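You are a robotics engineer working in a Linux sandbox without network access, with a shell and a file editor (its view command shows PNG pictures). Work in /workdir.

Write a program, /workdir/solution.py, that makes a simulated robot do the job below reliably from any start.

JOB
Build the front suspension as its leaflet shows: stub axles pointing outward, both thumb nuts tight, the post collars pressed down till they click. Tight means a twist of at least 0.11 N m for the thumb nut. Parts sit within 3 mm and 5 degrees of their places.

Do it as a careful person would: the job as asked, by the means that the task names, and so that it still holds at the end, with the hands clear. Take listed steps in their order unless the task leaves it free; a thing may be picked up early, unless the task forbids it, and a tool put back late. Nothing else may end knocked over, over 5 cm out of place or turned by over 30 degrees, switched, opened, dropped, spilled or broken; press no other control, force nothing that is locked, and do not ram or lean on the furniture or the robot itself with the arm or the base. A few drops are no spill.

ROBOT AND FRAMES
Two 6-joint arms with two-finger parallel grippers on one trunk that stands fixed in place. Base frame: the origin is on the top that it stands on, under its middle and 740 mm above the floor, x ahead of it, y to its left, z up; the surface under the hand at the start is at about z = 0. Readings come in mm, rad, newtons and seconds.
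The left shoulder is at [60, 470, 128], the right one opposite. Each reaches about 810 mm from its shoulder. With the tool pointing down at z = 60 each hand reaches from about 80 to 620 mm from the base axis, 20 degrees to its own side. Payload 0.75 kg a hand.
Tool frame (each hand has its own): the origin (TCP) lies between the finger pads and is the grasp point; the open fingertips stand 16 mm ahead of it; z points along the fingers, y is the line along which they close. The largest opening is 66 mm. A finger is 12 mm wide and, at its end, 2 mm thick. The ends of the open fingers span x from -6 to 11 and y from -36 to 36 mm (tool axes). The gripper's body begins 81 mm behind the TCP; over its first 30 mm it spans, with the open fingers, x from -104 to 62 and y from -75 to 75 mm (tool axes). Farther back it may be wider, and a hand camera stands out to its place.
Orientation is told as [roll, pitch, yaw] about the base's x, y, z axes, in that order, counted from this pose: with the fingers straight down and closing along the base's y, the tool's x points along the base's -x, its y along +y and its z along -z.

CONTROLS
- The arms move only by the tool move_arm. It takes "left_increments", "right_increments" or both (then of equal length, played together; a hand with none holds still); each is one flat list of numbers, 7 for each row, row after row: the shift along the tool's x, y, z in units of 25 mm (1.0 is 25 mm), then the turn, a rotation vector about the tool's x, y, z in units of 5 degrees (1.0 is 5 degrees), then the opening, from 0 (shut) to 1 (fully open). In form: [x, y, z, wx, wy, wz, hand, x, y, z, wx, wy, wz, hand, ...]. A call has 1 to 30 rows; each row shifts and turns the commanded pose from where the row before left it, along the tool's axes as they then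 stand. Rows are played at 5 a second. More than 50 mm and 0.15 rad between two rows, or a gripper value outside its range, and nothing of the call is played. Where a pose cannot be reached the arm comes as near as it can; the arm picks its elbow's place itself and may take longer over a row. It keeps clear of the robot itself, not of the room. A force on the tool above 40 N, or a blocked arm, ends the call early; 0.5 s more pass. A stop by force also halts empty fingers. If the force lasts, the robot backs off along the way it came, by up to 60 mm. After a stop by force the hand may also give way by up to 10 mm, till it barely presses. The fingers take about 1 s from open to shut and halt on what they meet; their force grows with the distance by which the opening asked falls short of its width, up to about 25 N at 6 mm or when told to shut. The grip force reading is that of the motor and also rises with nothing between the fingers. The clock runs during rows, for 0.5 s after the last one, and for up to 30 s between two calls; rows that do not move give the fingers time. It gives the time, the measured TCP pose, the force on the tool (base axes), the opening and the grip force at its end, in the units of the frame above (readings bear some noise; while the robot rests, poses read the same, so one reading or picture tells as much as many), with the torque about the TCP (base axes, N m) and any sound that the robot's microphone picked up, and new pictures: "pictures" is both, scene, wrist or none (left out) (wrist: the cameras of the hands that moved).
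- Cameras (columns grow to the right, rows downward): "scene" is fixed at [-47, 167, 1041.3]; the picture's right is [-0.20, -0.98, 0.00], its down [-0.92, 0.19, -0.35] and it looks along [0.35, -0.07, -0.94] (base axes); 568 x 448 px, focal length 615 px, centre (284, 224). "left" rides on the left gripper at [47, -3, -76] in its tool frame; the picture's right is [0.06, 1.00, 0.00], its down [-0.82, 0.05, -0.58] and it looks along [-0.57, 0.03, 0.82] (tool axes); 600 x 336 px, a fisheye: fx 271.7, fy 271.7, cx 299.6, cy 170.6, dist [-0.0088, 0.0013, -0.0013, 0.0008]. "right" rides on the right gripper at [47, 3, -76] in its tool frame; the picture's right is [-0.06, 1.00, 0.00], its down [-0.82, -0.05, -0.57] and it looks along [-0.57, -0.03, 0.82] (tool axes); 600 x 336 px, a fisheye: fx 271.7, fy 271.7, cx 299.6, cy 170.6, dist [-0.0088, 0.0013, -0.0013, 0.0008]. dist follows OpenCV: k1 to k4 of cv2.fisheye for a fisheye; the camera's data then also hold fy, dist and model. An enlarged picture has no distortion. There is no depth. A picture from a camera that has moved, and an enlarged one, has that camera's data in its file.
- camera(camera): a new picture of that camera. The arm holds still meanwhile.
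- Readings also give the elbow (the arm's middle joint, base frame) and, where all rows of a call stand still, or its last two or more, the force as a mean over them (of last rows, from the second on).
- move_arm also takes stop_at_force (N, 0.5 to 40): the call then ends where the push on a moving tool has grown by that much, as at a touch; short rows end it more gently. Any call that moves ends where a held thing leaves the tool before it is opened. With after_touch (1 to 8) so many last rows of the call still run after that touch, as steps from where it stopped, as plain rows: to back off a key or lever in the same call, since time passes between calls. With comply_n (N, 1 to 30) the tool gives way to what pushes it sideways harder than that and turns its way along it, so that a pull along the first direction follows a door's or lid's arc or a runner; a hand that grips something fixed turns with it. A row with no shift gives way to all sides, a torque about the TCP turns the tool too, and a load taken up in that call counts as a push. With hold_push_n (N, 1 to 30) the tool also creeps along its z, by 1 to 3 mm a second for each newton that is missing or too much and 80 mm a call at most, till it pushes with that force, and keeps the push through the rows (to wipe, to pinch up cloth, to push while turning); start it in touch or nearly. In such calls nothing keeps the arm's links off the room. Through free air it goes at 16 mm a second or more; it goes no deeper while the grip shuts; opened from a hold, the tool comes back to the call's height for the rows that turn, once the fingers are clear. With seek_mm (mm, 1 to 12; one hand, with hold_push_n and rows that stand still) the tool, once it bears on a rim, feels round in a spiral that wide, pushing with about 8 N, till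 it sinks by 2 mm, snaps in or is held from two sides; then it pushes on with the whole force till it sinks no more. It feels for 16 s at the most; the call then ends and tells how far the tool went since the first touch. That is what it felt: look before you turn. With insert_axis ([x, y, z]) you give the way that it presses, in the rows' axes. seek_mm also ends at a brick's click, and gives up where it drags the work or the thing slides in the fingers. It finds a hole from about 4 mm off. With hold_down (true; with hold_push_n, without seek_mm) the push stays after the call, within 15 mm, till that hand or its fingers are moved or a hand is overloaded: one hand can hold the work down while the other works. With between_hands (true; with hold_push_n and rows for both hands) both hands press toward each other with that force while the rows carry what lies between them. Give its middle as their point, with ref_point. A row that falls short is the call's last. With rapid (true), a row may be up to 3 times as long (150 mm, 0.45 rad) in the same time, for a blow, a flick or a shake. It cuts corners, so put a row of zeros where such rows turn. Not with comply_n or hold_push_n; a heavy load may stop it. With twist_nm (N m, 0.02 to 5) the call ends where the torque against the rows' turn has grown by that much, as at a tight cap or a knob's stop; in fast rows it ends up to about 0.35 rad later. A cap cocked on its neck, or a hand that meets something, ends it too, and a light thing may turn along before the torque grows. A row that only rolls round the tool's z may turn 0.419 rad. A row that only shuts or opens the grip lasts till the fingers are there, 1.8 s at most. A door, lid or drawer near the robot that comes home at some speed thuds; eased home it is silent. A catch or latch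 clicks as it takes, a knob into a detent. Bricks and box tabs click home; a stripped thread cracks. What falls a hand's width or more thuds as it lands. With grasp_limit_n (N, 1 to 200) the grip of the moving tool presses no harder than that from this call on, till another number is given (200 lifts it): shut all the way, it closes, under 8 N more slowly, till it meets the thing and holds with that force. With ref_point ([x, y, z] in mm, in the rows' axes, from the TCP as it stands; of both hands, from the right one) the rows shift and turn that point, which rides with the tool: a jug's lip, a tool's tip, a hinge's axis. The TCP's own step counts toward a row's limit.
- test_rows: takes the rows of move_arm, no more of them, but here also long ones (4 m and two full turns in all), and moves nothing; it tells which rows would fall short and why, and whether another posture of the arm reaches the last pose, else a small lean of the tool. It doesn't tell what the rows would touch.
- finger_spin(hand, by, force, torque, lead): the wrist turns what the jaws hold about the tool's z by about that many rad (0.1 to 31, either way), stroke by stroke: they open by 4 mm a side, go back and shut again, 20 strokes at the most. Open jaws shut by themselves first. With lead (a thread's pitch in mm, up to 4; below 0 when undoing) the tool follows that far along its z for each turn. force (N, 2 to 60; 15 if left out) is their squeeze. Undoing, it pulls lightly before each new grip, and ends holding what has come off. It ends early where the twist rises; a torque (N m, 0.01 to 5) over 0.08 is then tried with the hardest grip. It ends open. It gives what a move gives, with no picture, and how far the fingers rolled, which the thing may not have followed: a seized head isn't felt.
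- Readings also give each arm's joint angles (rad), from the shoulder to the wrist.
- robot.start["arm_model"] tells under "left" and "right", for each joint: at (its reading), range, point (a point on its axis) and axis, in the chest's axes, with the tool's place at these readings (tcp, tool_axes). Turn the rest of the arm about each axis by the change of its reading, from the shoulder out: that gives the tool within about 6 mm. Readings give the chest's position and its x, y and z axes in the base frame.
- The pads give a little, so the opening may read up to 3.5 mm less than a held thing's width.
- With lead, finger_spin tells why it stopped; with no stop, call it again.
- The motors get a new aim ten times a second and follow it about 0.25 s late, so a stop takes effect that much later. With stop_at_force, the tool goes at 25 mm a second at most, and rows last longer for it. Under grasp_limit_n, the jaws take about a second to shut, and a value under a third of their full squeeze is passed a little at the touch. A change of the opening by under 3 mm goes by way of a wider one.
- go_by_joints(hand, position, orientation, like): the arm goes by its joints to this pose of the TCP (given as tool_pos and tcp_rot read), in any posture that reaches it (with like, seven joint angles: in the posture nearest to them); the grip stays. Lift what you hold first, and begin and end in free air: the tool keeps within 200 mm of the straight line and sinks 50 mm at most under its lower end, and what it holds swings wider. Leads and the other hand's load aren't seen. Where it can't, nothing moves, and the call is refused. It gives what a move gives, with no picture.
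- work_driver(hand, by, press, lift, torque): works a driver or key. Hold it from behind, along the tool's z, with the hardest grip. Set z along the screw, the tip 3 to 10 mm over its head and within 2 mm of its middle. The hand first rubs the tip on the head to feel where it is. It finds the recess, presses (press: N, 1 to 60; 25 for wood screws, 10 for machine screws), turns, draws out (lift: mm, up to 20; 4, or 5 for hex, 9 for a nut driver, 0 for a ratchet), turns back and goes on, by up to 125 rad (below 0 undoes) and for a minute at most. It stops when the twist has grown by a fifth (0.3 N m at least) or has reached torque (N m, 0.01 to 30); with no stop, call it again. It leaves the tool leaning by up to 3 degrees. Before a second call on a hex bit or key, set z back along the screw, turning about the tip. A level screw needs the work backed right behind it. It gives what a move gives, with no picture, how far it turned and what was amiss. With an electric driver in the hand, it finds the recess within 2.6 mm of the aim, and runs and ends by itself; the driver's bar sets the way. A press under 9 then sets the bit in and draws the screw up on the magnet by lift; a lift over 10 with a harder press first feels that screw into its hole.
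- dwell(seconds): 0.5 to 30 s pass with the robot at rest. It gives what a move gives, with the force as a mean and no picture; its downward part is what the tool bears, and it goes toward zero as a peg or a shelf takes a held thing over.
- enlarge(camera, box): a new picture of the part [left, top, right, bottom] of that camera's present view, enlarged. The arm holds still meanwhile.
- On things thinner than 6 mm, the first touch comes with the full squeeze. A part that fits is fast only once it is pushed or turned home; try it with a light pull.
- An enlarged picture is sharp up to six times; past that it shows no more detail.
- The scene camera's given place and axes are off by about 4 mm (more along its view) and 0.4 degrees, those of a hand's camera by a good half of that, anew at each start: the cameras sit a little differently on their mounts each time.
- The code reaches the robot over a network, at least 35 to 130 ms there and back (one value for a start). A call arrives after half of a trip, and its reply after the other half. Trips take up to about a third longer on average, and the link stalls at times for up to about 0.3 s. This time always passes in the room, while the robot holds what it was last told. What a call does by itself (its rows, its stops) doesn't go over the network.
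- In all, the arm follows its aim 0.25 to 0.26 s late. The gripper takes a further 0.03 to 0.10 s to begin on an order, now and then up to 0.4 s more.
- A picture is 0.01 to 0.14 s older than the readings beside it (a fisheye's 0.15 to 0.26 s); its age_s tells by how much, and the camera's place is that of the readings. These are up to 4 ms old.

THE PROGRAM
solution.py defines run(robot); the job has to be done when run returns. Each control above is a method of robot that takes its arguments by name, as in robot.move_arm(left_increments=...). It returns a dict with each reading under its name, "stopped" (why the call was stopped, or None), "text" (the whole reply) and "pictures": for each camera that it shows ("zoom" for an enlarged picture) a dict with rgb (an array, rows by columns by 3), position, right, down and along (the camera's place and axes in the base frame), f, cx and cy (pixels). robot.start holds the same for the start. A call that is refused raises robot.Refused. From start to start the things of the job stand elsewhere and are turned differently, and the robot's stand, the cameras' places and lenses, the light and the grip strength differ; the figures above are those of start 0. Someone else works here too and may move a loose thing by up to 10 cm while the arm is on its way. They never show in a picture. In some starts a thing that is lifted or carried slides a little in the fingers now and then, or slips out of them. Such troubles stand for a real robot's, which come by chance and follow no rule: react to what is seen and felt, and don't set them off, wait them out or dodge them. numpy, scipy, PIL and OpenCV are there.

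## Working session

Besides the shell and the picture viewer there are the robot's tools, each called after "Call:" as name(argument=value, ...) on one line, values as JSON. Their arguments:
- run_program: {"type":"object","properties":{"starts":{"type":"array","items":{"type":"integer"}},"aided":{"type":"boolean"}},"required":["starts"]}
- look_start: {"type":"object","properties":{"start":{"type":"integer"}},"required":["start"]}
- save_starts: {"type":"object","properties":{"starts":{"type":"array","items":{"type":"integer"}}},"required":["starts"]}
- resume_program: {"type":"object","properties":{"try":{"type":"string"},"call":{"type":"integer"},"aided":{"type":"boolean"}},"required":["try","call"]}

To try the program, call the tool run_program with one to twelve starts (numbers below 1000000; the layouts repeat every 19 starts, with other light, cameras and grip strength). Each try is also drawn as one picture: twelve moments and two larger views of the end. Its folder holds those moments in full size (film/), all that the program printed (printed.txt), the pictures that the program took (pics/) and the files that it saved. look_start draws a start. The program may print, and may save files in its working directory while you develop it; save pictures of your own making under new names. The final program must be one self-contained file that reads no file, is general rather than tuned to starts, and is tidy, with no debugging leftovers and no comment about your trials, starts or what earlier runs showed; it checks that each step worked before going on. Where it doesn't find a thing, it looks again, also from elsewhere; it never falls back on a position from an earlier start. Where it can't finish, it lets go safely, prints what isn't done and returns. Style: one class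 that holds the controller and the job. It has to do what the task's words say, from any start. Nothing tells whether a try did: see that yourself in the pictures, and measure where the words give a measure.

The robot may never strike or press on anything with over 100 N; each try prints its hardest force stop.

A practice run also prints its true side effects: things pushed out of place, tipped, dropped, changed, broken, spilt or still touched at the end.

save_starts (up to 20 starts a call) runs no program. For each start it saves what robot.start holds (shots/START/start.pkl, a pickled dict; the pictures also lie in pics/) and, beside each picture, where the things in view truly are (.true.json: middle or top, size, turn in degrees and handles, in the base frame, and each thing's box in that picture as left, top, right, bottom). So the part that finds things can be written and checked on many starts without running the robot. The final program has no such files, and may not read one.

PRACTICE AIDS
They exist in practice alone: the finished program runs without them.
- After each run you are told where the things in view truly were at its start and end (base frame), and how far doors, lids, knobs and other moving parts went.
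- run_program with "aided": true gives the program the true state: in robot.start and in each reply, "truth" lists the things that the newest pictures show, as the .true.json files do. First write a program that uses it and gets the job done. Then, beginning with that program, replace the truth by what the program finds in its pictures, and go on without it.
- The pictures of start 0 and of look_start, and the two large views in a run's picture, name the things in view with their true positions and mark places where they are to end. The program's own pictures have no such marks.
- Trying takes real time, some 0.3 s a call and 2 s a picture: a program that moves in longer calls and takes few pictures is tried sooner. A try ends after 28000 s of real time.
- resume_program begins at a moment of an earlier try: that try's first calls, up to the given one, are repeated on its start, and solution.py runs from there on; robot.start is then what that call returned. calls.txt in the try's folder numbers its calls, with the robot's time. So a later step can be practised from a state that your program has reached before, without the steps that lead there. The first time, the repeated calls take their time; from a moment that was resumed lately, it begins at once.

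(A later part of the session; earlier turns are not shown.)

```bash
cd /workdir && cat src/e_ctl.py src/f_find.py src/g_hold.py
```

```text
# ---------------------------------------------------------------- the controller and the job

LEANS = (0, 8, 16, 25, 35)
SURVEY_FRAME = (180, 0, 420, 240)
STANDING = spread(20, 20, 0.8, 0.3, 0.3, 20)


class SuspensionBuilder:
    """Calibrates both arms on the chassis, finds the parts and fits them in the leaflet's order."""

    def __init__(self, robot):
        self.robot = robot
        self.arms = [arm_of(robot.start, side) for side in ("left", "right")]
        self.reply = robot.start
        self.chassis = None
        self.sightings = []
        self.covariance = np.diag(UNKNOWN_SIGMA ** 2)
        self.steps = leaflet_steps()
        self.parts = [Record(kind=step.kind, place=None, fitted=False) for step in self.steps]
        self.active = None

    # ------------------------------------------------------------ moving

    def call(self, control, **arguments):
        self.reply = getattr(self.robot, control)(**arguments)
        for arm in self.arms:
            angles = np.array(self.reply[arm.side + "_joint angles"])[JOINTS]
            q = solve(arm, tool_pose(self.reply, arm.side), angles)
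            arm.q = q if q is not None and np.abs(q - angles).max() < 0.05 else angles
            arm.width = self.reply[arm.side + "_grip_width"]
        return self.reply

    def play(self, arm, commands, **options):
        """Plays one row for each set of joint angles; tells whether all of them were played as given."""
        for first in range(0, len(commands), 30):
            rows = []
            for arm.command in commands[first:first + 30]:
                aim = chain(arm, arm.command)[0]
                step = twist_of(inv(arm.aim) @ aim)
                rows += [*step[:3] / 25, *step[3:] / rad(5), arm.opening]
                arm.aim = aim
            reply = self.call("move_arm", **{arm.side + "_increments": [float(v) for v in rows]}, **options)
            if reply["stopped"] or "out of reach" in reply["text"]:
                self.assume_rest(arm)
                return False
        return True

    def assume_rest(self, arm):
        """After a control has moved the arm by itself, its command is the measured pose."""
        arm.command = arm.q.copy()
        arm.aim = chain(arm, arm.command)[0]

    def glide(self, arm, waypoints, speed=40.0, rest=0, free=True, **options):
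        """Leads the joints through the waypoints, each command ahead by its joint's friction.

        Where the arm comes to rest in free air, it learns that friction.
        """
        way = np.array([arm.q, *waypoints])
        steps = [twist_of(inv(chain(arm, a)[0]) @ chain(arm, b)[0]) for a, b in zip(way, way[1:])]
        lengths = [max(norm(step[:3]) / speed, norm(step[3:]) / 0.125, np.abs(b - a).max() / 0.125, 1e-3)
                   for step, a, b in zip(steps, way, way[1:])]
        marks = np.r_[0, np.cumsum(lengths)]
        count = int(np.ceil(marks[-1] + 1))
        pace = np.r_[0.5, np.ones(count - 2), 0.5]
        path = np.array([np.interp(np.cumsum(pace) / pace.sum() * marks[-1], marks, column) for column in way.T]).T
        commands, lag, before = [], arm.q - arm.command, arm.q
        for q in path:
            lag = np.clip(lag - 4 * (q - before), *arm.band)
            commands.append(q - lag)
            before = q
        played = self.play(arm, self.split(arm, commands) + commands[-1:] * rest, **options)
        if played and rest and free:
            at_edge = np.abs(arm.band - lag) < 1e-9
            arm.band += np.clip(arm.q - path[-1], -0.01, 0.01) * (0.25 + 0.35 * at_edge) * at_edge.any(0)
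            arm.band[1] = np.maximum(arm.band[1], arm.band[0] + 0.002)
        return played

    def guide(self, arm, goal, **options):
        """Leads the tool along a straight line to its true pose."""
        start, way, q = true_tool(arm, arm.q), [], arm.q
        miss = miss_of(goal, start)
        for share in np.linspace(0, 1, int(norm(miss[:3]) / 12) + 2)[1:]:
            q = reach(arm, pose(start[:3, 3] + share * miss[:3], turn(share * miss[3:]) @ start[:3, :3]), q, strict=False)
            way.append(q)
        return self.glide(arm, way, **options)

    def steer(self, arm, goal, points, across, along, tries=5):
        """Corrects the tool's pose by the readings till these points of its frame are that near to their places."""
        for attempt in range(tries + 1):
            miss = apply(goal, points) - apply(true_tool(arm, arm.q), points)
            if norm(miss[:, :2], axis=1).max() < across and abs(miss[:, 2].mean()) < along:
                return True
            if attempt < tries:
                self.guide(arm, goal, speed=8, rest=2)
        return False

    def split(self, arm, commands):
        """The commands, with more between those that lie too far apart for one row."""
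        out, before = [], arm.command
        for command in commands:
            step = twist_of(inv(chain(arm, before)[0]) @ chain(arm, command)[0])
            count = int(max(norm(step[:3]) / 48, norm(step[3:]) / 0.145)) + 1
            out += list(np.linspace(before, command, count + 1)[1:])
            before = command
        return out

    def set_opening(self, arm, width, **options):
        arm.opening = float(np.clip(width / OPEN, 0, 1))
        self.play(arm, [arm.command], **options)

    # ------------------------------------------------------------ keeping clear

    def furniture(self):
        things = [(TRUNK, np.eye(4))] + [(FOOT, pose(arm.points[1] * [1, 1, 0])) for arm in self.arms]
        if self.chassis is not None:
            things += [(LEAFLET, self.chassis), (LEAFLET, pose((self.chassis[0, 3], -645, 0)))]
        return things

    def clutter(self, skip=None):
        """Points on the chassis and on the parts that lie about."""
        clouds = [apply(part.place, part.kind.shape.cloud) for part in self.parts
                  if part is not skip and part.place is not None and all(part is not arm.held for arm in self.arms)]
        if self.chassis is not None:
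            clouds.append(apply(self.chassis, CHASSIS.cloud))
        return np.concatenate(clouds + [np.zeros((1, 3))])

    def room(self, tool, width, clutter, load=()):
        """The least distance of the hand and its load from the clutter, the furniture and the walls."""
        shapes = [(PALM, tool), *fingers_at(tool, width), *load]
        least = 50.0
        for shape, place in shapes:
            near = clutter[norm(clutter - apply(place, shape.middle), axis=1) < shape.radius + 20]
            if len(near):
                least = min(least, distance(shape, place, near).min())
        palm = apply(tool, PALM.point)
        least = min(least, self.arms[0].points[1, 1] + FOOT_RADIUS - np.abs(palm[:, 1]).max(), palm[:, 2].min() - 5)
        hand = np.concatenate([palm] + [apply(place, shape.corners) for shape, place in shapes[1:3]])
        for shape, place in self.furniture():
            least = min(least, distance(shape, place, hand[hand[:, 2] > 60] if shape is LEAFLET else hand).min())
        return least

    def load_of(self, arm, tool):
        return [(arm.held.kind.shape, tool @ arm.grip)] if arm.held else []

    def raised(self, arm, q, height):
        """Waypoints from q straight up, or up and toward mid reach, till hand and load are above this height."""
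        tool = true_tool(arm, q)
        lowest = min(apply(place, shape.corners)[:, 2].min()
                     for shape, place in fingers_at(tool, arm.width) + self.load_of(arm, tool))
        inward = (arm.points[1] - tool[:3, 3]) * [1, 1, 0]
        inward = unit(inward) * np.sign(norm(inward) - 400)
        way, pull = [], 0
        rise = max(0.0, height - lowest)
        for up in np.linspace(0, rise, int(np.ceil(rise / 25)) + 1)[1:]:
            while (found := reach(arm, shifted(tool, Z * up + inward * pull), q)) is None and pull < 150:
                pull += 4
            if found is not None:
                way.append(q := found)
        return way

    def travel(self, arm, goal, rest=0, width=None):
        """Goes to the joint angles by the lowest way that is clear."""
        clutter = self.clutter()
        arm.opening = arm.opening if width is None else width / OPEN
        width = max(arm.width, arm.opening * OPEN)

        def room_at(q):
            tool = true_tool(arm, q)
            return min(self.room(tool, width, clutter, self.load_of(arm, tool)), tool[2, 3] - 8)

        best = None
        for height in (-100, 30, 65, 115, 170, 230):
            up, down = self.raised(arm, arm.q, height), self.raised(arm, goal, height)
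            a, b = ([arm.q] + up)[-1], ([goal] + down)[-1]
            ends = min(room_at(arm.q) + 3 * len(up), room_at(goal) + 3 * len(down))
            count = int(np.abs(b - a) @ [20, 20, 20, 8, 8, 5]) + 2
            least = min(room_at(q) for q in np.linspace(a, b, count + 1))
            if best is None or least > best[0]:
                best = least, up + down[::-1] + [goal]
            if least >= min(14, ends - 0.5):
                break
        return self.glide(arm, best[1], rest=rest)

    def activate(self, arm):
        """Clears the table's middle for this arm."""
        if arm is not self.active:
            self.park(self.arms[arm is self.arms[0]])
            self.active = arm

    def park(self, arm):
        side = np.sign(arm.points[1, 1])
        self.travel(arm, reach(arm, hand_pose((340, 390 * side, 200), side * -0.3)))

    # ------------------------------------------------------------ seeing

    def look(self, arm, points=None, frame=None):
        """An enlarged picture of the points, or of a square of the camera's view, with the arm at rest."""
        focal, centre, size = arm.lens
        if frame is None:
            local = apply(inv(true_tool(arm, arm.q) @ true_mount(arm)), points)
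            off = np.arctan2(norm(local[:, :2], axis=1), local[:, 2])
            pixels = centre + focal * unit(local[:, :2]) * off[:, None]
            side = np.clip(np.ptp(pixels, axis=0).max() + 12, 70, 300)
            corner = np.clip((pixels.min(0) + pixels.max(0) - side) / 2, 0, np.array(size) - side)
            frame = (*corner, *corner + side)
        picture = self.robot.enlarge(camera=arm.side, box=[int(v) for v in frame])["pictures"]["zoom"]
        view = view_of(picture)
        view.arm, view.q = arm, arm.q.copy()
        view.fingers = fingers_at(inv(true_mount(arm)), arm.width)
        return view

    @staticmethod
    def camera_of(view):
        return true_tool(view.arm, view.q) @ true_mount(view.arm)

    def viewpoint(self, arm, target, span, yaw, pitch=0.0, roll=0.0, above=13.0):
        """Joint angles that show the target from this far, so many degrees above the picture's middle."""
        tool = hand_pose((0, 0, 0), yaw, pitch, roll)
        sight = apply(true_mount(arm), span * np.array([0, -np.sin(rad(above)), np.cos(rad(above))]))
        return reach(arm, shifted(tool, target - apply(tool, sight)))

    def heading(self, arm, target):
        return np.arctan2(*(target - arm.points[1])[1::-1])

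    # ------------------------------------------------------------ calibrating

    def sighting_rates(self, arm, q):
        """Where the camera should see the chassis, and how that changes with the unknowns."""
        camera, slope = camera_rates(arm, q)
        out = np.zeros((6, len(UNKNOWN_SIGMA)))
        first = ERRORS * (arm is self.arms[1])
        out[:, first:first + ERRORS] = -adjoint(inv(self.chassis)) @ slope
        out[[0, 1, 5], [-3, -2, -1]] = 1
        return inv(camera) @ self.chassis, out

    def add_sighting(self, view, fit):
        """Adjusts the arms' errors and the chassis's place to all the sightings of the chassis so far."""
        tool = adjoint(inv(fit.place) @ inv(true_mount(view.arm)))
        noise = np.linalg.inv(fit.information) + tool @ np.linalg.inv(spread(.2, .2, .2, .07, .07, .07)) @ tool.T
        self.sightings.append((view.arm, view.q, fit.place, np.linalg.inv(noise)))
        prior = 1 / UNKNOWN_SIGMA ** 2
        for attempt in range(4):
            information = np.diag(prior)
            pull = -prior * np.r_[self.arms[0].error, self.arms[1].error, 0, 0, 0]
            for arm, q, place, weight in self.sightings:
                expected, slope = self.sighting_rates(arm, q)
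                miss = twist_of(inv(expected) @ place)
                trust = weight / (1 + miss @ weight @ miss / 30) if attempt > 1 else weight
                information += slope.T @ trust @ slope
                pull += slope.T @ trust @ miss
            self.covariance = np.linalg.inv(information)
            step = self.covariance @ pull
            self.arms[0].error += step[:ERRORS]
            self.arms[1].error += step[ERRORS:-3]
            self.chassis = self.chassis @ pose((*step[-3:-1], 0), yaw=step[-1])

    def sight_chassis(self, view):
        """Finds the chassis near where it is expected and learns from it; tells whether it was found."""
        place, slope = self.sighting_rates(view.arm, view.q)
        doubt = slope @ self.covariance @ slope.T + np.linalg.inv(spread(.7, .7, .7, .25, .25, .25))
        blur = np.sqrt(np.trace(doubt[:2, :2])) * view.f / place[2, 3]
        start = slide(view, CHASSIS, place, view.fingers, int(min(3 * blur, 140)))[1] if blur > 8 else place
        fit = refine(view, CHASSIS, start, np.linalg.inv(doubt), view.fingers,
                     (30, 20, 14, 10, 7, 5, 4) if blur > 8 else (12, 7, 5, 4), anchor=place)
        fit = refine(view, CHASSIS, fit.place, spread(9, 9, 9, 5, 5, 5), view.fingers, (5, 4))
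        if fit.quality > 0.55 and fit.count > 150:
            self.add_sighting(view, fit)
        return fit.quality > 0.55 and fit.count > 150

    def find_chassis(self):
        """Searches the table for the chassis at any turn, from one place after another."""
        for arm, spot in ((0, (340, 50)), (1, (340, -50)), (0, (420, 200)), (1, (420, -200)), (1, (200, 0))):
            arm, target = self.arms[arm], np.array([*spot, 0.0])
            self.activate(arm)
            self.travel(arm, self.viewpoint(arm, target, 400, self.heading(arm, target), above=17), rest=3)
            view = self.look(arm, frame=(185, 0, 415, 230))
            guesses = [pose(target + [x, y, 0], yaw=yaw)
                       for x, y, yaw in product((0, -70, 70), (0, -70, 70), rad(np.arange(0, 360, 7.5)))]
            fit = hunt(view, self.camera_of(view), CHASSIS, guesses, spread(20, 20, 10, 3, 3, 6), 60, tries=8)
            if fit.quality > 0.5 and fit.count > 200:
                self.chassis = upright(self.camera_of(view) @ fit.place)
                self.add_sighting(view, fit)
                return
        raise RuntimeError("the chassis was not found")

    def calibrate(self, arm):
        """Looks at the chassis from those poses that tell most about the arm's errors."""
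        self.activate(arm)
        target, clutter = apply(self.chassis, (-12, 0, 30)), self.clutter()
        choices = []
        for yaw, pitch, roll, span in product(rad([-135, -90, -45, 0, 45, 90, 135]), rad([-22, 0, 22]),
                                              rad([-22, 0, 22]), (210, 300)):
            q = self.viewpoint(arm, target, span, self.heading(arm, target) + yaw, pitch, roll)
            if q is not None and (tool := true_tool(arm, q))[2, 3] > 135 and self.room(tool, OPEN, clutter) > 25:
                slope = self.sighting_rates(arm, q)[1]
                blur = span / 200
                choices.append((q, slope.T @ spread(.3 * blur, .3 * blur, .4 * blur, .1, .1, .1) @ slope))
        found = 0
        while found < 6:
            if not choices:
                raise RuntimeError(f"the {arm.side} camera does not see the chassis clearly")
            gains = [np.linalg.slogdet(np.eye(len(information)) + self.covariance @ information)[1] - 0.7 * np.abs(q - arm.q).max()
                     for q, information in choices]
            self.travel(arm, choices.pop(int(np.argmax(gains)))[0], rest=3)
            found += self.sight_chassis(self.look(arm, apply(self.chassis, 1.15 * CHASSIS.corners)))

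    # ------------------------------------------------------------ finding the parts

    def fixtures(self, camera):
        """The chassis with its parts and the furniture, in a camera's frame."""
        built = [(part.kind.shape, part.place) for part in self.parts if part.fitted]
        return [(shape, inv(camera) @ place) for shape, place in [(CHASSIS, self.chassis), *built, *self.furniture()]]

    def outlooks(self, arm, span, yaw, cells):
        """Joint angles from which to look over the arm's side of the table, and the cells that each shows."""
        focal, centre, _ = arm.lens
        view = Record(f=focal * 0.93, centre=centre - SURVEY_FRAME[:2], size=np.array([240, 240]))
        side, clutter = np.sign(arm.points[1, 1]), self.clutter()
        for x, y in product(range(30, 600, 85), range(10, 450, 85)):
            target = np.array([x, y * side, 0.0])
            for pitch in rad([20, 10, 0, 30, -10]):
                q = self.viewpoint(arm, target, span, self.heading(arm, target) + yaw, pitch, above=12)
                if q is not None and self.room(true_tool(arm, q), OPEN, clutter) > 25:
                    back = inv(true_tool(arm, q) @ true_mount(arm))
                    fingers = fingers_at(inv(true_mount(arm)), OPEN)
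                    shown = [visible(view, apply(back, cells + [*corner, 0]), fingers) for corner in circle(40, count=5)]
                    yield arm, q, np.all(shown, 0) & (norm(apply(back, cells), axis=1) < 1.3 * span)
                    break

    def survey(self, around=None):
        """Looks over the table, from one side after another, till no part is missing."""
        cells = np.array([(x, y, 0.0) for x, y in product(range(-50, 620, 25), range(-400, 500, 25))])
        cells = cells[np.all([distance(shape, place, cells + Z * 3) > 10 for shape, place in self.fixtures(np.eye(4))], 0)]
        for span, yaw in ((370, 0.0), (300, 0.8), (300, -0.8)):
            worth = np.exp(-norm(cells - (self.chassis[:3, 3] if around is None else around), axis=1)
                           / (300 if around is None else 60))
            choices = [choice for arm in self.arms for choice in self.outlooks(arm, span, yaw, cells)]
            while any(part.place is None for part in self.parts):
                arm, q, shown = max(choices, key=lambda c: worth @ c[2] / (3 + np.abs(c[1] - c[0].q).max()
                                                                           + (c[0] is not self.active)))
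                if np.count_nonzero(worth * shown) < 4:
                    break
                worth[shown] = 0
                self.activate(arm)
                self.travel(arm, q, rest=3, width=OPEN)
                self.take_stock(self.look(arm, frame=SURVEY_FRAME))
            else:
                return

    def take_stock(self, view):
        """Strikes out the parts that are gone from their places in this picture and enters those that are new."""
        camera = self.camera_of(view)
        others = view.fingers + self.fixtures(camera)
        spots = [cv2.minEnclosingCircle(points[:, :2].astype(np.float32)) for points in patches(view, camera, others)]

        def in_view(kind, place):
            return visible(view, apply(inv(camera) @ place, kind.shape.cloud), others).mean() > 0.95

        def covers(part, middle, radius):
            return norm(apply(part.place, part.kind.middle)[:2] - middle) + radius < part.kind.radius + \
                0.6 * part.kind.height + 8

        for part in self.loose():
            if in_view(part.kind, part.place) and not any(covers(part, middle, 0) for middle, _ in spots):
                part.place = None
        for middle, radius in spots:
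            if any(covers(part, middle, radius) for part in self.parts if part.place is not None):
                continue
            found = [(*self.recognise(view, kind, middle, radius), kind) for kind in KINDS
                     if 0.6 * kind.radius < radius < kind.radius + 0.6 * kind.height + 8]
            quality, place, kind = max(found, key=lambda item: item[0], default=(0, None, None))
            if quality and in_view(kind, place):
                for part in [part for part in self.parts if part.kind is kind and part.place is None][:1]:
                    part.place = place

    def recognise(self, view, kind, middle, radius):
        """How well a part of this kind, at any turn, explains the edges in this circle on the table, and its place."""
        camera = self.camera_of(view)
        guesses = [pose((*middle, 0), yaw=yaw) @ pose(-kind.middle) for yaw in rad(np.arange(0, kind.likeness or 1, 7.5))]
        fit = hunt(view, camera, kind.shape, guesses, STANDING, 6 + kind.height / 2 + max(0, radius - kind.radius))
        good = fit.quality > kind.clarity and looks_like(kind, tint_of(view, kind.shape, fit.place))
        return fit.quality * good, upright(camera @ fit.place)

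    def loose(self):
        """The parts that are known to lie on the table."""
        return [part for part in self.parts if part.place is not None and not part.fitted
                and all(part is not arm.held for arm in self.arms)]

    # ------------------------------------------------------------ choosing how to hold a part

    def strain(self, arm, tool, rise, width, clutter):
        """How awkward it is to come down by the rise to this pose with the fingers that far apart."""
        low = reach(arm, tool)
        high = None if low is None else reach(arm, shifted(tool, Z * rise), low)
        room = -9 if high is None else self.room(tool, width, clutter)
        if room < 0.8:
            return np.inf
        return max(0, 6 - room) / 2 + max(0, 0.8 - high[2]) * 4 + max(0, abs(low[5]) - 1.6) + tilt_of(tool @ pose(rotation=DOWN)) * 6

    def easiest(self, arm, hold, place, rise, clutter, slack):
        """The least strain, and the tool's pose, for holding a part so at any of its like turns at this place."""
        tools = [place @ spin @ hold.tool for spin in turns_of(hold.kind, 20)]
        return min(((self.strain(arm, tool, rise, hold.width + slack, clutter), tool) for tool in tools),
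                   key=lambda item: item[0])

    def plan(self, part, step):
        """The first move of a part toward its seat: arm, hold, tool pose, and a stop on the table if it needs one."""
        kind, clutter = part.kind, self.clutter(skip=part)
        picks, fits = [], []
        for lean in LEANS:
            for arm, hold in product(self.arms, holds_of(kind, lean)):
                cost, tool = self.easiest(arm, hold, part.place, hold.clear, clutter, 11)
                pick = Record(arm=arm, hold=hold, tool=tool, cost=cost + hold.cost, stop=None)
                fit = Record(arm=arm, hold=hold, cost=np.inf)
                if hold.cost == 0 and lean <= (0 if kind is NUT else 16):
                    fit.cost = self.easiest(arm, hold, self.seat_of(step), step.entry + 6, clutter, 3)[0]
                picks.append(pick)
                fits.append(fit)
            pick, fit = min(zip(picks, fits), key=lambda pair: pair[0].cost + 2 * pair[1].cost)
            best = min(fit.cost for fit in fits)
            if pick.cost + 2 * fit.cost < 2.5 + lean / 2:
                break
        if pick.cost + 2 * fit.cost < min(pick.cost for pick in picks) + 2 * best + 6:
            return pick
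        return self.plan_stop(part, clutter, sorted(picks, key=lambda pick: pick.cost)[:4],
                              [fit for fit in fits if fit.cost < best + 0.5])

    def plan_stop(self, part, clutter, picks, fits):
        """Finds a free place on the table where one of these picks can leave a part for one of these fits."""
        kind, best = part.kind, None
        spots = [np.array([x, y, 0.0]) for x, y in product(range(130, 420, 20), range(-300, 301, 20))]
        spots = [spot for spot in spots if norm((clutter - spot)[:, :2], axis=1).min() > kind.radius + 16
                 and all(distance(shape, place, spot[None]) > kind.radius + 16 for shape, place in self.furniture())]
        for pick, fit in product(picks, fits[:3]):
            def stretch(spot):
                return sum(max(abs(norm((spot - arm.points[1])[:2]) - 400), 60) ** 2 for arm in (pick.arm, fit.arm))
            for spot in sorted(spots, key=stretch)[:40:4] if pick.cost < np.inf else []:
                for yaw in rad(np.arange(0, kind.likeness or 1, 30)):
                    stop = pose(spot, yaw=yaw) @ pose(-kind.middle)
                    cost, tool = self.easiest(pick.arm, pick.hold, stop, pick.hold.clear, clutter, 8)
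                    if cost < np.inf:
                        cost += pick.cost + self.easiest(fit.arm, fit.hold, stop, fit.hold.clear, clutter, 11)[0]
                    if cost < (best.total if best else np.inf):
                        best = Record(**{**vars(pick), "stop": tool @ inv(pick.hold.tool), "total": cost})
                if best and best.total < 2 * picks[0].cost + fit.cost + 1.5:
                    return best
        return best

    def seat_of(self, step):
        return (step.base.part.place if step.base else self.chassis) @ step.seat
```

```bash
cd /workdir && cat dev/hooks.py dev/x_survey.py dev/x_close.py lib.py det.py det4.py grid.py; ls runs; cat runs/013_start20/log.txt | head -40
```

```text
import pickle, time, os, glob
np.set_printoptions(precision=2, suppress=True, linewidth=200)
LOG = open('log.txt', 'w')
T0 = time.time()
def say(*a):
    print('%5.0f %5.0f' % (B.reply['time_s'], time.process_time()), *a, file=LOG, flush=True)
class Dev(SuspensionBuilder):
    views = []
    def look(self, arm, points=None, frame=None):
        v = super().look(arm, points, frame)
        v.n = len(self.views)
        self.views.append(dict(side=arm.side, q=v.q, f=v.f, centre=v.centre, width=arm.width, tag=self.tag, error=arm.error.copy(),
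                               held=arm.held and arm.held.kind.name, grip=arm.grip, chassis=self.chassis,
                               parts=[(p.kind.name, p.place) for p in self.parts]))
        return v
    tag = ''
    def call(self, control, **a):
        r = super().call(control, **a)
        if r['stopped'] or 'out of reach' in r['text']: say('STOP', control, r['stopped'], [l for l in r['text'].split('\n') if 'reach' in l])
        return r
    def dump(self):
        pickle.dump(dict(views=self.views, arms=[{k: v for k, v in a.__dict__.items() if k != 'held'} for a in self.arms], chassis=self.chassis,
                         sight=[(a.side, q, p, w) for a, q, p, w in self.sightings]), open('dump.pkl', 'wb'))
    def report(self):
        for arm in self.arms:
            say(arm.side, 'off', np.degrees(arm.error[:6]), 'cam', arm.error[6:9], np.degrees(arm.error[9:12]), 'foot', arm.error[12:15], np.degrees(arm.error[15:]))
        say('chassis', self.chassis[:2, 3], np.degrees(yaw_of(self.chassis)))
        E = np.array([twist_of(inv(self.sighting_rates(a, q)[0]) @ p) for a, q, p, w in self.sightings])
        say('resid', np.sqrt((E ** 2).mean(0)) * [1, 1, 1, 57, 57, 57], 'max', abs(E[:, :3]).max())
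def main(robot, body):
    global B
    B = Dev(robot)
    try:
        body(B)
    finally:
        B.dump(); print('wall %.0f cpu %.0f' % (time.time() - T0, time.process_time()))
def body(b):
    b.find_chassis(); say('found', b.chassis[:2, 3])
    for arm in b.arms:
        b.calibrate(arm); say('cal', arm.side, len(b.views))
    b.report(); b.tag = 'survey'
    b.parts = [Record(kind=RISER, place=None)]
    old = b.outlooks
    def outlooks(arm, span, yaw, cells):
        if yaw: b.parts = []; return []
        out = list(old(arm, span, yaw, cells)); say('outlooks', len(out)); return out
    b.outlooks = outlooks
    b.take_stock = lambda v: say(v.arm.side, true_tool(v.arm, v.q)[:3, 3])
    b.survey()
def run(robot): main(robot, body)
def body(b):
    truth = b.robot.start['truth']
    things = truth['things'] if isinstance(truth, dict) else truth
    b.find_chassis(); say('found', b.chassis[:2, 3])
    for t in things:
        if t['name'] in NAMES:
            s = np.array(t['size']) / 2
            b.parts.append(Record(kind=Record(name=NAMES[t['name']], shape=union([prism(circle(norm(s[:2])), 0, 2 * s[2])])), place=pose(np.array(t['centre']) * [1, 1, 0], yaw=rad(t['yaw']))))
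    for arm in b.arms:
        b.calibrate(arm); say('cal', arm.side, len(b.views)); b.report()
    seen = set()
    for arm in b.arms[::-1]:
        s = np.sign(arm.points[1, 1]); b.park(b.arms[arm is b.arms[0]])
        for part in b.parts:
            t = part.place[:3, 3] + Z * 5
            if t[1] * s < 0 or part.kind.name in seen: continue
            b.tag = part.kind.name, part.place; n = 0
            span = 200 if part.kind.name in ('foam', 'lower') else 165
            for yaw, pitch in ((0, 25), (-100, -8), (0, -15), (100, -8), (-50, 0), (50, 0), (0, 8)):
                q = b.viewpoint(arm, t, span, b.heading(arm, t) + rad(yaw), rad(pitch), above=16)
                if q is not None and b.room(true_tool(arm, q), OPEN, b.clutter()) > 15 and n < 4:
                    b.travel(arm, q, rest=3); b.look(arm, apply(part.place, 1.1 * part.kind.shape.corners)); n += 1
            say(b.tag[0], n)
            if n == 4: seen.add(part.kind.name)
        b.park(arm); b.tag = 'fingers'
        b.travel(arm, reach(arm, hand_pose((250, 250 * s, 120), 0)), rest=3)
        for w in (66, 40, 14, 4):
            b.set_opening(arm, w); b.call('dwell', seconds=0.6); b.look(arm, frame=(170, 40, 430, 300)); say('w', w, arm.width)
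            if w < 20: b.look(arm, frame=(255, 80, 345, 170))
        b.set_opening(arm, 66)
    for box_ in ((100, 150, 290, 340), (280, 100, 470, 290)):
        p = b.robot.enlarge(camera='scene', box=list(box_))['pictures']['zoom']; say(p['rgb'].shape, p['f'], p['cx'], p['cy'], p['along'])
def run(robot): main(robot, body)
import os,glob,pickle,json
os.environ.setdefault('OMP_NUM_THREADS','1')
open('/workdir/tmp/all.py','w').write(_s:=''.join(open(f).read() for f in sorted(glob.glob('/workdir/src/*.py')))); exec(compile(_s,'/workdir/tmp/all.py','exec'))
from PIL import Image
np.set_printoptions(precision=2,suppress=True,linewidth=220)
def loadpic(f):
    d=json.load(open(f.replace('.png','.json')));d['rgb']=np.array(Image.open(f).convert('RGB'));return d
def load(run):
    d=pickle.load(open(run+'/dump.pkl','rb')); R=Record(**d); R.arms={a['side']:Record(**a) for a in d['arms']}
    R.files=sorted(glob.glob(run+'/pics/*zoom.png')); return R
def getview(R,k):
    p=loadpic(R.files[k]); v=view_of(p); m=R.views[k]; v.rgb=p['rgb']; v.arm=R.arms[m['side']]; v.q=m['q']; v.meta=m
    v.fingers=fingers_at(inv(true_mount(v.arm)),m['width']); v.camera=true_tool(v.arm,v.q)@true_mount(v.arm); return v
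def draw(v,items,scale=2):
    im=cv2.resize(v.rgb,None,fx=scale,fy=scale,interpolation=cv2.INTER_CUBIC)
    for k,it in enumerate(items):
        sh,pl=it[:2]; oth=it[2] if len(it)>2 else ()
        seen,px,n,w=trace(v,sh,pl,oth)
        for p,ww in zip((px+0.5)*scale-0.5,w):
            if ww>0.1: cv2.circle(im,(int(round(p[0])),int(round(p[1]))),0 if scale<2 else 1,[(0,255,0),(255,0,255),(0,255,255),(255,255,0)][k%4],-1)
    return im
from lib import *
import sys,time
def truth(s):
    T={}
    for c in ('scene','left','right'):
        for t in json.load(open(f'shots/{s%19}/pics/000_{c}.true.json'))['things']: T[tuple(t['centre'])]=t
    return list(T.values())
def builder(R):
    b=SuspensionBuilder.__new__(SuspensionBuilder); b.arms=[R.arms['left'],R.arms['right']]; b.chassis=R.chassis; b.parts=[]; return b
if __name__=='__main__':
  out=[]
  for run in sys.argv[2:]:
    R=load(run); T=truth(int(run.split('start')[1])); b=builder(R); t0=time.time()
    for k,m in enumerate(R.views):
        if m['tag']!='survey': continue
        v=getview(R,k); cam=v.camera
        for pts in patches(v,cam,v.fingers+b.fixtures(cam)):
            c,r=cv2.minEnclosingCircle(pts[:,:2].astype(np.float32)); c=np.array(c)
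            t=min(T,key=lambda t:norm(c-t['centre'][:2])); d=norm(c-t['centre'][:2]); name=t['name'] if d<22 else '?'
            res=[]
            for kd in KINDS:
                sh=kd.shape; size=cv2.minEnclosingCircle(sh.corners[:,:2].astype(np.float32))
                if not (0.6*size[1]<r<size[1]+0.6*sh.middle[2]*2+8): continue
                G=[pose((*c,0),yaw=y)@pose((-size[0][0],-size[0][1],0)) for y in rad(np.arange(0,kd.likeness or 1,7.5))]
                f=hunt(v,cam,sh,G,spread(20,20,1,.3,.3,20),6+0.5*sh.middle[2]*2+max(0,r-size[1]))
                vis=visible(v,apply(f.place,sh.cloud),v.fingers+b.fixtures(cam)).mean()
                res.append((kd.name,f.quality,vis,tint_of(v,sh,f.place),cam@f.place))
            out.append((run,k,name,c,r,len(pts),res))
    print(run,time.time()-t0,flush=True)
  pickle.dump(out,open(sys.argv[1],'wb'))
from det import *
for run in sys.argv[1:]:
    R=load(run); T=truth(int(run.split('start')[1])); b=builder(R); t0=time.time(); b.steps=leaflet_steps(); b.parts=[Record(kind=s.kind,place=None,fitted=False) for s in b.steps]; n=0
    for k,m in enumerate(R.views):
        if m['tag']!='survey' or all(p.place is not None for p in b.parts): continue
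        b.take_stock(getview(R,k)); n+=1
    bad=[]
    for p in b.parts:
        if p.place is None: bad.append(('missing',p.kind.name)); continue
        c=apply(p.place,p.kind.middle)[:2]; t=min(T,key=lambda t:norm(c-t['centre'][:2]))
        if norm(c-t['centre'][:2])<25 and t['name']!=p.kind.name: bad.append(('wrong',p.kind.name,t['name']))
    t1=time.time(); pickle.dump([p.place for p in b.parts],open(run+'/places.pkl','wb')); out=[]
    for s in b.steps:
        c=[p for p in b.parts if p.kind is s.kind and not p.fitted]; seat=b.seat_of(s)
        p=min(c,key=lambda p:norm(p.place[:3,3]-seat[:3,3]) if p.place is not None else 1e9)
        if p.place is not None:
            m=b.plan(p,s); w=s.kind.name.split()[-2][:2]+s.kind.name.split()[-1][:2]+':'
            for it in range(3):
                if m is None: w+='NONE'; break
                w+='%s%.0f/%.0f'%(m.arm.side[0].upper(),np.degrees(tilt_of(m.tool@pose(rotation=DOWN))),m.cost)
                if m.stop is None: break
                p.place=m.stop; m=b.plan(p,s); w+='>'
            out.append(w)
        p.place=seat; p.fitted=True; s.part=p
    print(run[-2:],n,'views %.0f s plan %.0f s'%(t1-t0,time.time()-t1),R.chassis[:2,3],bad,'\n   ',' '.join(out),flush=True)
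import sys,numpy as np
from PIL import Image,ImageDraw
def grid(files,out,cols=3,scale=1.0,label=True):
    ims=[Image.open(f).convert('RGB') if isinstance(f,str) else Image.fromarray(f) for f in files]
    w=int(max(i.width for i in ims)*scale);h=int(max(i.height for i in ims)*scale)
    rows=(len(ims)+cols-1)//cols
    G=Image.new('RGB',(w*cols,h*rows))
    for k,i in enumerate(ims):
        if scale!=1: i=i.resize((int(i.width*scale),int(i.height*scale)),Image.LANCZOS)
        if label and isinstance(files[k],str): ImageDraw.Draw(i).text((3,3),files[k].split('/')[-1],fill=(0,255,255))
        G.paste(i,((k%cols)*w,(k//cols)*h))
    G.save(out)
if __name__=='__main__':
    grid(sys.argv[4:],sys.argv[1],int(sys.argv[2]),float(sys.argv[3]))
002_start1
003_start0
004_start0
005_start0
005_start2
006_start0
006_start2
007_start0
007_start13
007_start2
007_start5
007_start7
008_start13
008_start2
008_start5
008_start7
009_start11
009_start2
009_start7
010_start2
010_start7
011_start0
011_start11
011_start14
012_start0
012_start5
013_start20
013_start22
013_start23
013_start26
013_start27
013_start30
013_start31
013_start32
013_start33
013_start35
013_start36
013_start37
    5     2 found [379.51   8.89]
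   33     4 cal left 7
   65     7 cal right 13
   65     7 left off [ 0.45  0.02 -0.05 -0.25 -1.94  0.36] cam [2.1  0.12 0.97] [0.17 0.04 0.01] foot [-0.63  0.63 -0.67] [ 0.   -0.16]
   65     7 right off [-1.27  0.09  0.15  2.1   0.41 -1.01] cam [-0.25 -0.16  4.23] [0.05 0.16 0.11] foot [ 0.63 -0.63 -0.36] [ 0.17 -0.26]
   65     7 chassis [370.39   8.14] -0.4566850494962037
   65     7 resid [0.11 0.12 0.26 0.06 0.21 0.11] max 0.6960337197103854
   65     7 outlooks 32
   65     7 outlooks 32
   70     8 right [177.47 -57.22 279.88]
   73     8 right [ 319.39 -289.88  284.41]
   77     8 left [322.42 287.17 276.66]
   79     8 left [190.94 265.03 283.96]
   84     8 right [ 191.34 -263.51  287.26]
   87     8 right [ 332.12 -131.8   279.57]
   90     8 right [  96.97 -147.    281.04]
   95     9 left [403.43 432.74 272.91]
   98     9 left [193.02 429.96 282.71]
  102     9 right [ 402.52 -359.77  279.72]
  106     9 right [  95.51 -110.82  268.96]
  108     9 right [232.48 -97.63 267.32]
  110     9 right [ 106.32 -183.18  286.7 ]
  114     9 right [ 191.01 -431.21  285.97]
  119     9 left [442.27 369.74 261.84]
  122    10 left [106.12 183.15 282.29]
```

View /workdir/start0/pics/000_scene.png

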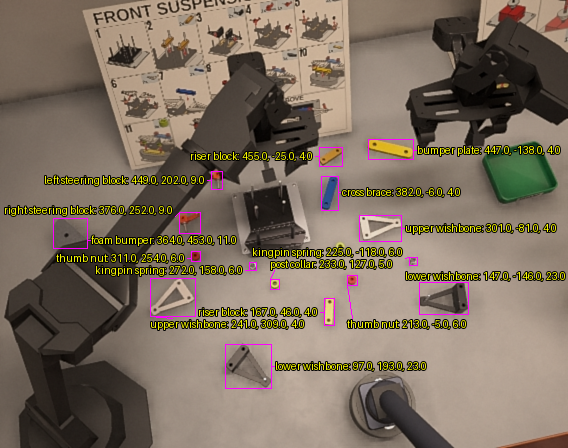

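```bash
cd /workdir && export OMP_NUM_THREADS=1 OPENBLAS_NUM_THREADS=1 && sed -i "s/R.arms={a\['side'\]:Record(\*\*a) for a in d\['arms'\]}/R.arms={a['side']:Record(**{'held':None,**a}) for a in d['arms']}/" lib.py && (timeout 550 python det4.py runs/013_start2* > tmp/a.txt 2>&1 & timeout 550 python det4.py runs/013_start3{0,1,2,3,5,7} > tmp/b.txt 2>&1; wait; cat tmp/a.txt tmp/b.txt)
```

```text
20 16 views 41 s plan 5 s [370.39   8.14] [('missing', 'kingpin spring')] 
    ribl:L0/1 ribl:R0/0 lowi:L0/0 lowi:R0/0 stbl:L0/0 stbl:R0/0 kisp:L0/0 upwi:L0/0 upwi:R0/0 crbr:R8/1 thnu:L0/0 thnu:R0/0 fobu:L0/0 bupl:R0/0 poco:L0/0 poco:L0/0
22 16 views 43 s plan 5 s [323.24  10.66] [] 
    ribl:L0/1 ribl:L0/0 lowi:L0/0 lowi:R0/1 stbl:L0/1 stbl:R0/0 kisp:L0/0 kisp:R0/0 upwi:L0/0 upwi:R0/0 crbr:R0/0 thnu:L0/0 thnu:R0/0 fobu:L0/1 bupl:R0/2 poco:L0/0 poco:R0/0
23 18 views 48 s plan 5 s [316.47  65.19] [('missing', 'bumper plate')] 
    ribl:L0/0 ribl:L0/0 lowi:L0/1 lowi:L35/4>L0/0 stbl:L0/0 stbl:R0/0 kisp:L16/2 kisp:R0/0 upwi:L0/0 upwi:R8/1 crbr:R16/2 thnu:L0/0 thnu:L0/0 fobu:L0/0 poco:L0/0 poco:L0/0
26 9 views 23 s plan 8 s [365.65   9.95] [] 
    ribl:L0/0 ribl:R0/0 lowi:R0/0>L0/0 lowi:R0/0 stbl:R35/6>L0/0 stbl:R0/0 kisp:L8/1 kisp:L0/0>R0/0 upwi:L0/0 upwi:R0/0 crbr:R8/1 thnu:L0/2 thnu:L0/0>R0/0 fobu:L0/1 bupl:L8/4 poco:L0/2 poco:L0/0
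27 18 views 45 s plan 9 s [267.38  10.  ] [] 
    ribl:L0/0 ribl:R0/0 lowi:L0/1 lowi:R25/3>L0/0 stbl:L25/4>L0/1 stbl:R0/0 kisp:L0/0 kisp:R0/0 upwi:R0/1 upwi:L0/0 crbr:R35/4>L0/0 thnu:R8/1>L0/0 thnu:R0/0 fobu:L0/0 bupl:R35/5>R0/0 poco:L0/0 poco:L0/0
30 9 views 28 s plan 5 s [311.63 164.31] [] 
    ribl:L0/0 ribl:L0/0 lowi:L0/0 lowi:R0/0>L0/0 stbl:L8/1 stbl:L0/1 kisp:L0/0 kisp:L0/0 upwi:L0/0 upwi:R0/0>L0/0 crbr:L0/1 thnu:L0/0 thnu:L0/0 fobu:L0/1 bupl:R35/4>L0/0 poco:L0/0 poco:L0/0
31 8 views 28 s plan 7 s [318.46  59.93] [] 
    ribl:L0/0 ribl:R0/0 lowi:L25/3>L0/0 lowi:R8/1 stbl:R0/0>L0/0 stbl:R0/1 kisp:L0/0 kisp:R0/1 upwi:L0/0 upwi:R0/0 crbr:R25/4>L0/0 thnu:L0/0 thnu:L0/0 fobu:L0/0 bupl:R0/0 poco:L8/1 poco:L0/0
32 17 views 37 s plan 10 s [368.24   7.74] [('missing', 'kingpin spring')] 
    ribl:R0/0>L0/0 ribl:L8/1 lowi:R0/0>L0/1 lowi:R0/0 stbl:L0/0 stbl:R0/0 kisp:R16/2>L0/0 upwi:L0/0 upwi:R0/0 crbr:R8/2 thnu:L0/0 thnu:L0/0>R0/0 fobu:L8/1 bupl:R0/0 poco:L0/0 poco:L0/0
33 14 views 35 s plan 7 s [419.42  56.82] [] 
    ribl:L0/0 ribl:L0/0 lowi:L0/0 lowi:R0/0>L8/1 stbl:L0/0 stbl:R0/0 kisp:L0/0 kisp:R0/0 upwi:R0/0>L0/0 upwi:L0/1 crbr:L0/0 thnu:L0/0 thnu:NONE fobu:L0/1 bupl:R16/2 poco:L0/0 poco:L0/0
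35 6 views 19 s plan 8 s [266.35  12.56] [] 
    ribl:R0/0 ribl:L0/0 lowi:R0/0 lowi:L0/0 stbl:L8/1 stbl:R8/1 kisp:L0/0 kisp:R8/2 upwi:L0/0 upwi:R0/0 crbr:R0/0 thnu:L0/0 thnu:R25/3>L0/0 fobu:L0/0 bupl:R0/0 poco:L0/0 poco:L0/0
37 12 views 35 s plan 6 s [272.27   7.73] [] 
    ribl:R0/0 ribl:L8/1 lowi:R16/2 lowi:L25/3>R0/0 stbl:L0/1 stbl:L8/1 kisp:L0/0 kisp:R0/0 upwi:R16/4 upwi:L0/0 crbr:R0/0 thnu:R0/0 thnu:L0/0 fobu:L0/0 bupl:R0/1 poco:L0/0 poco:L0/0
```

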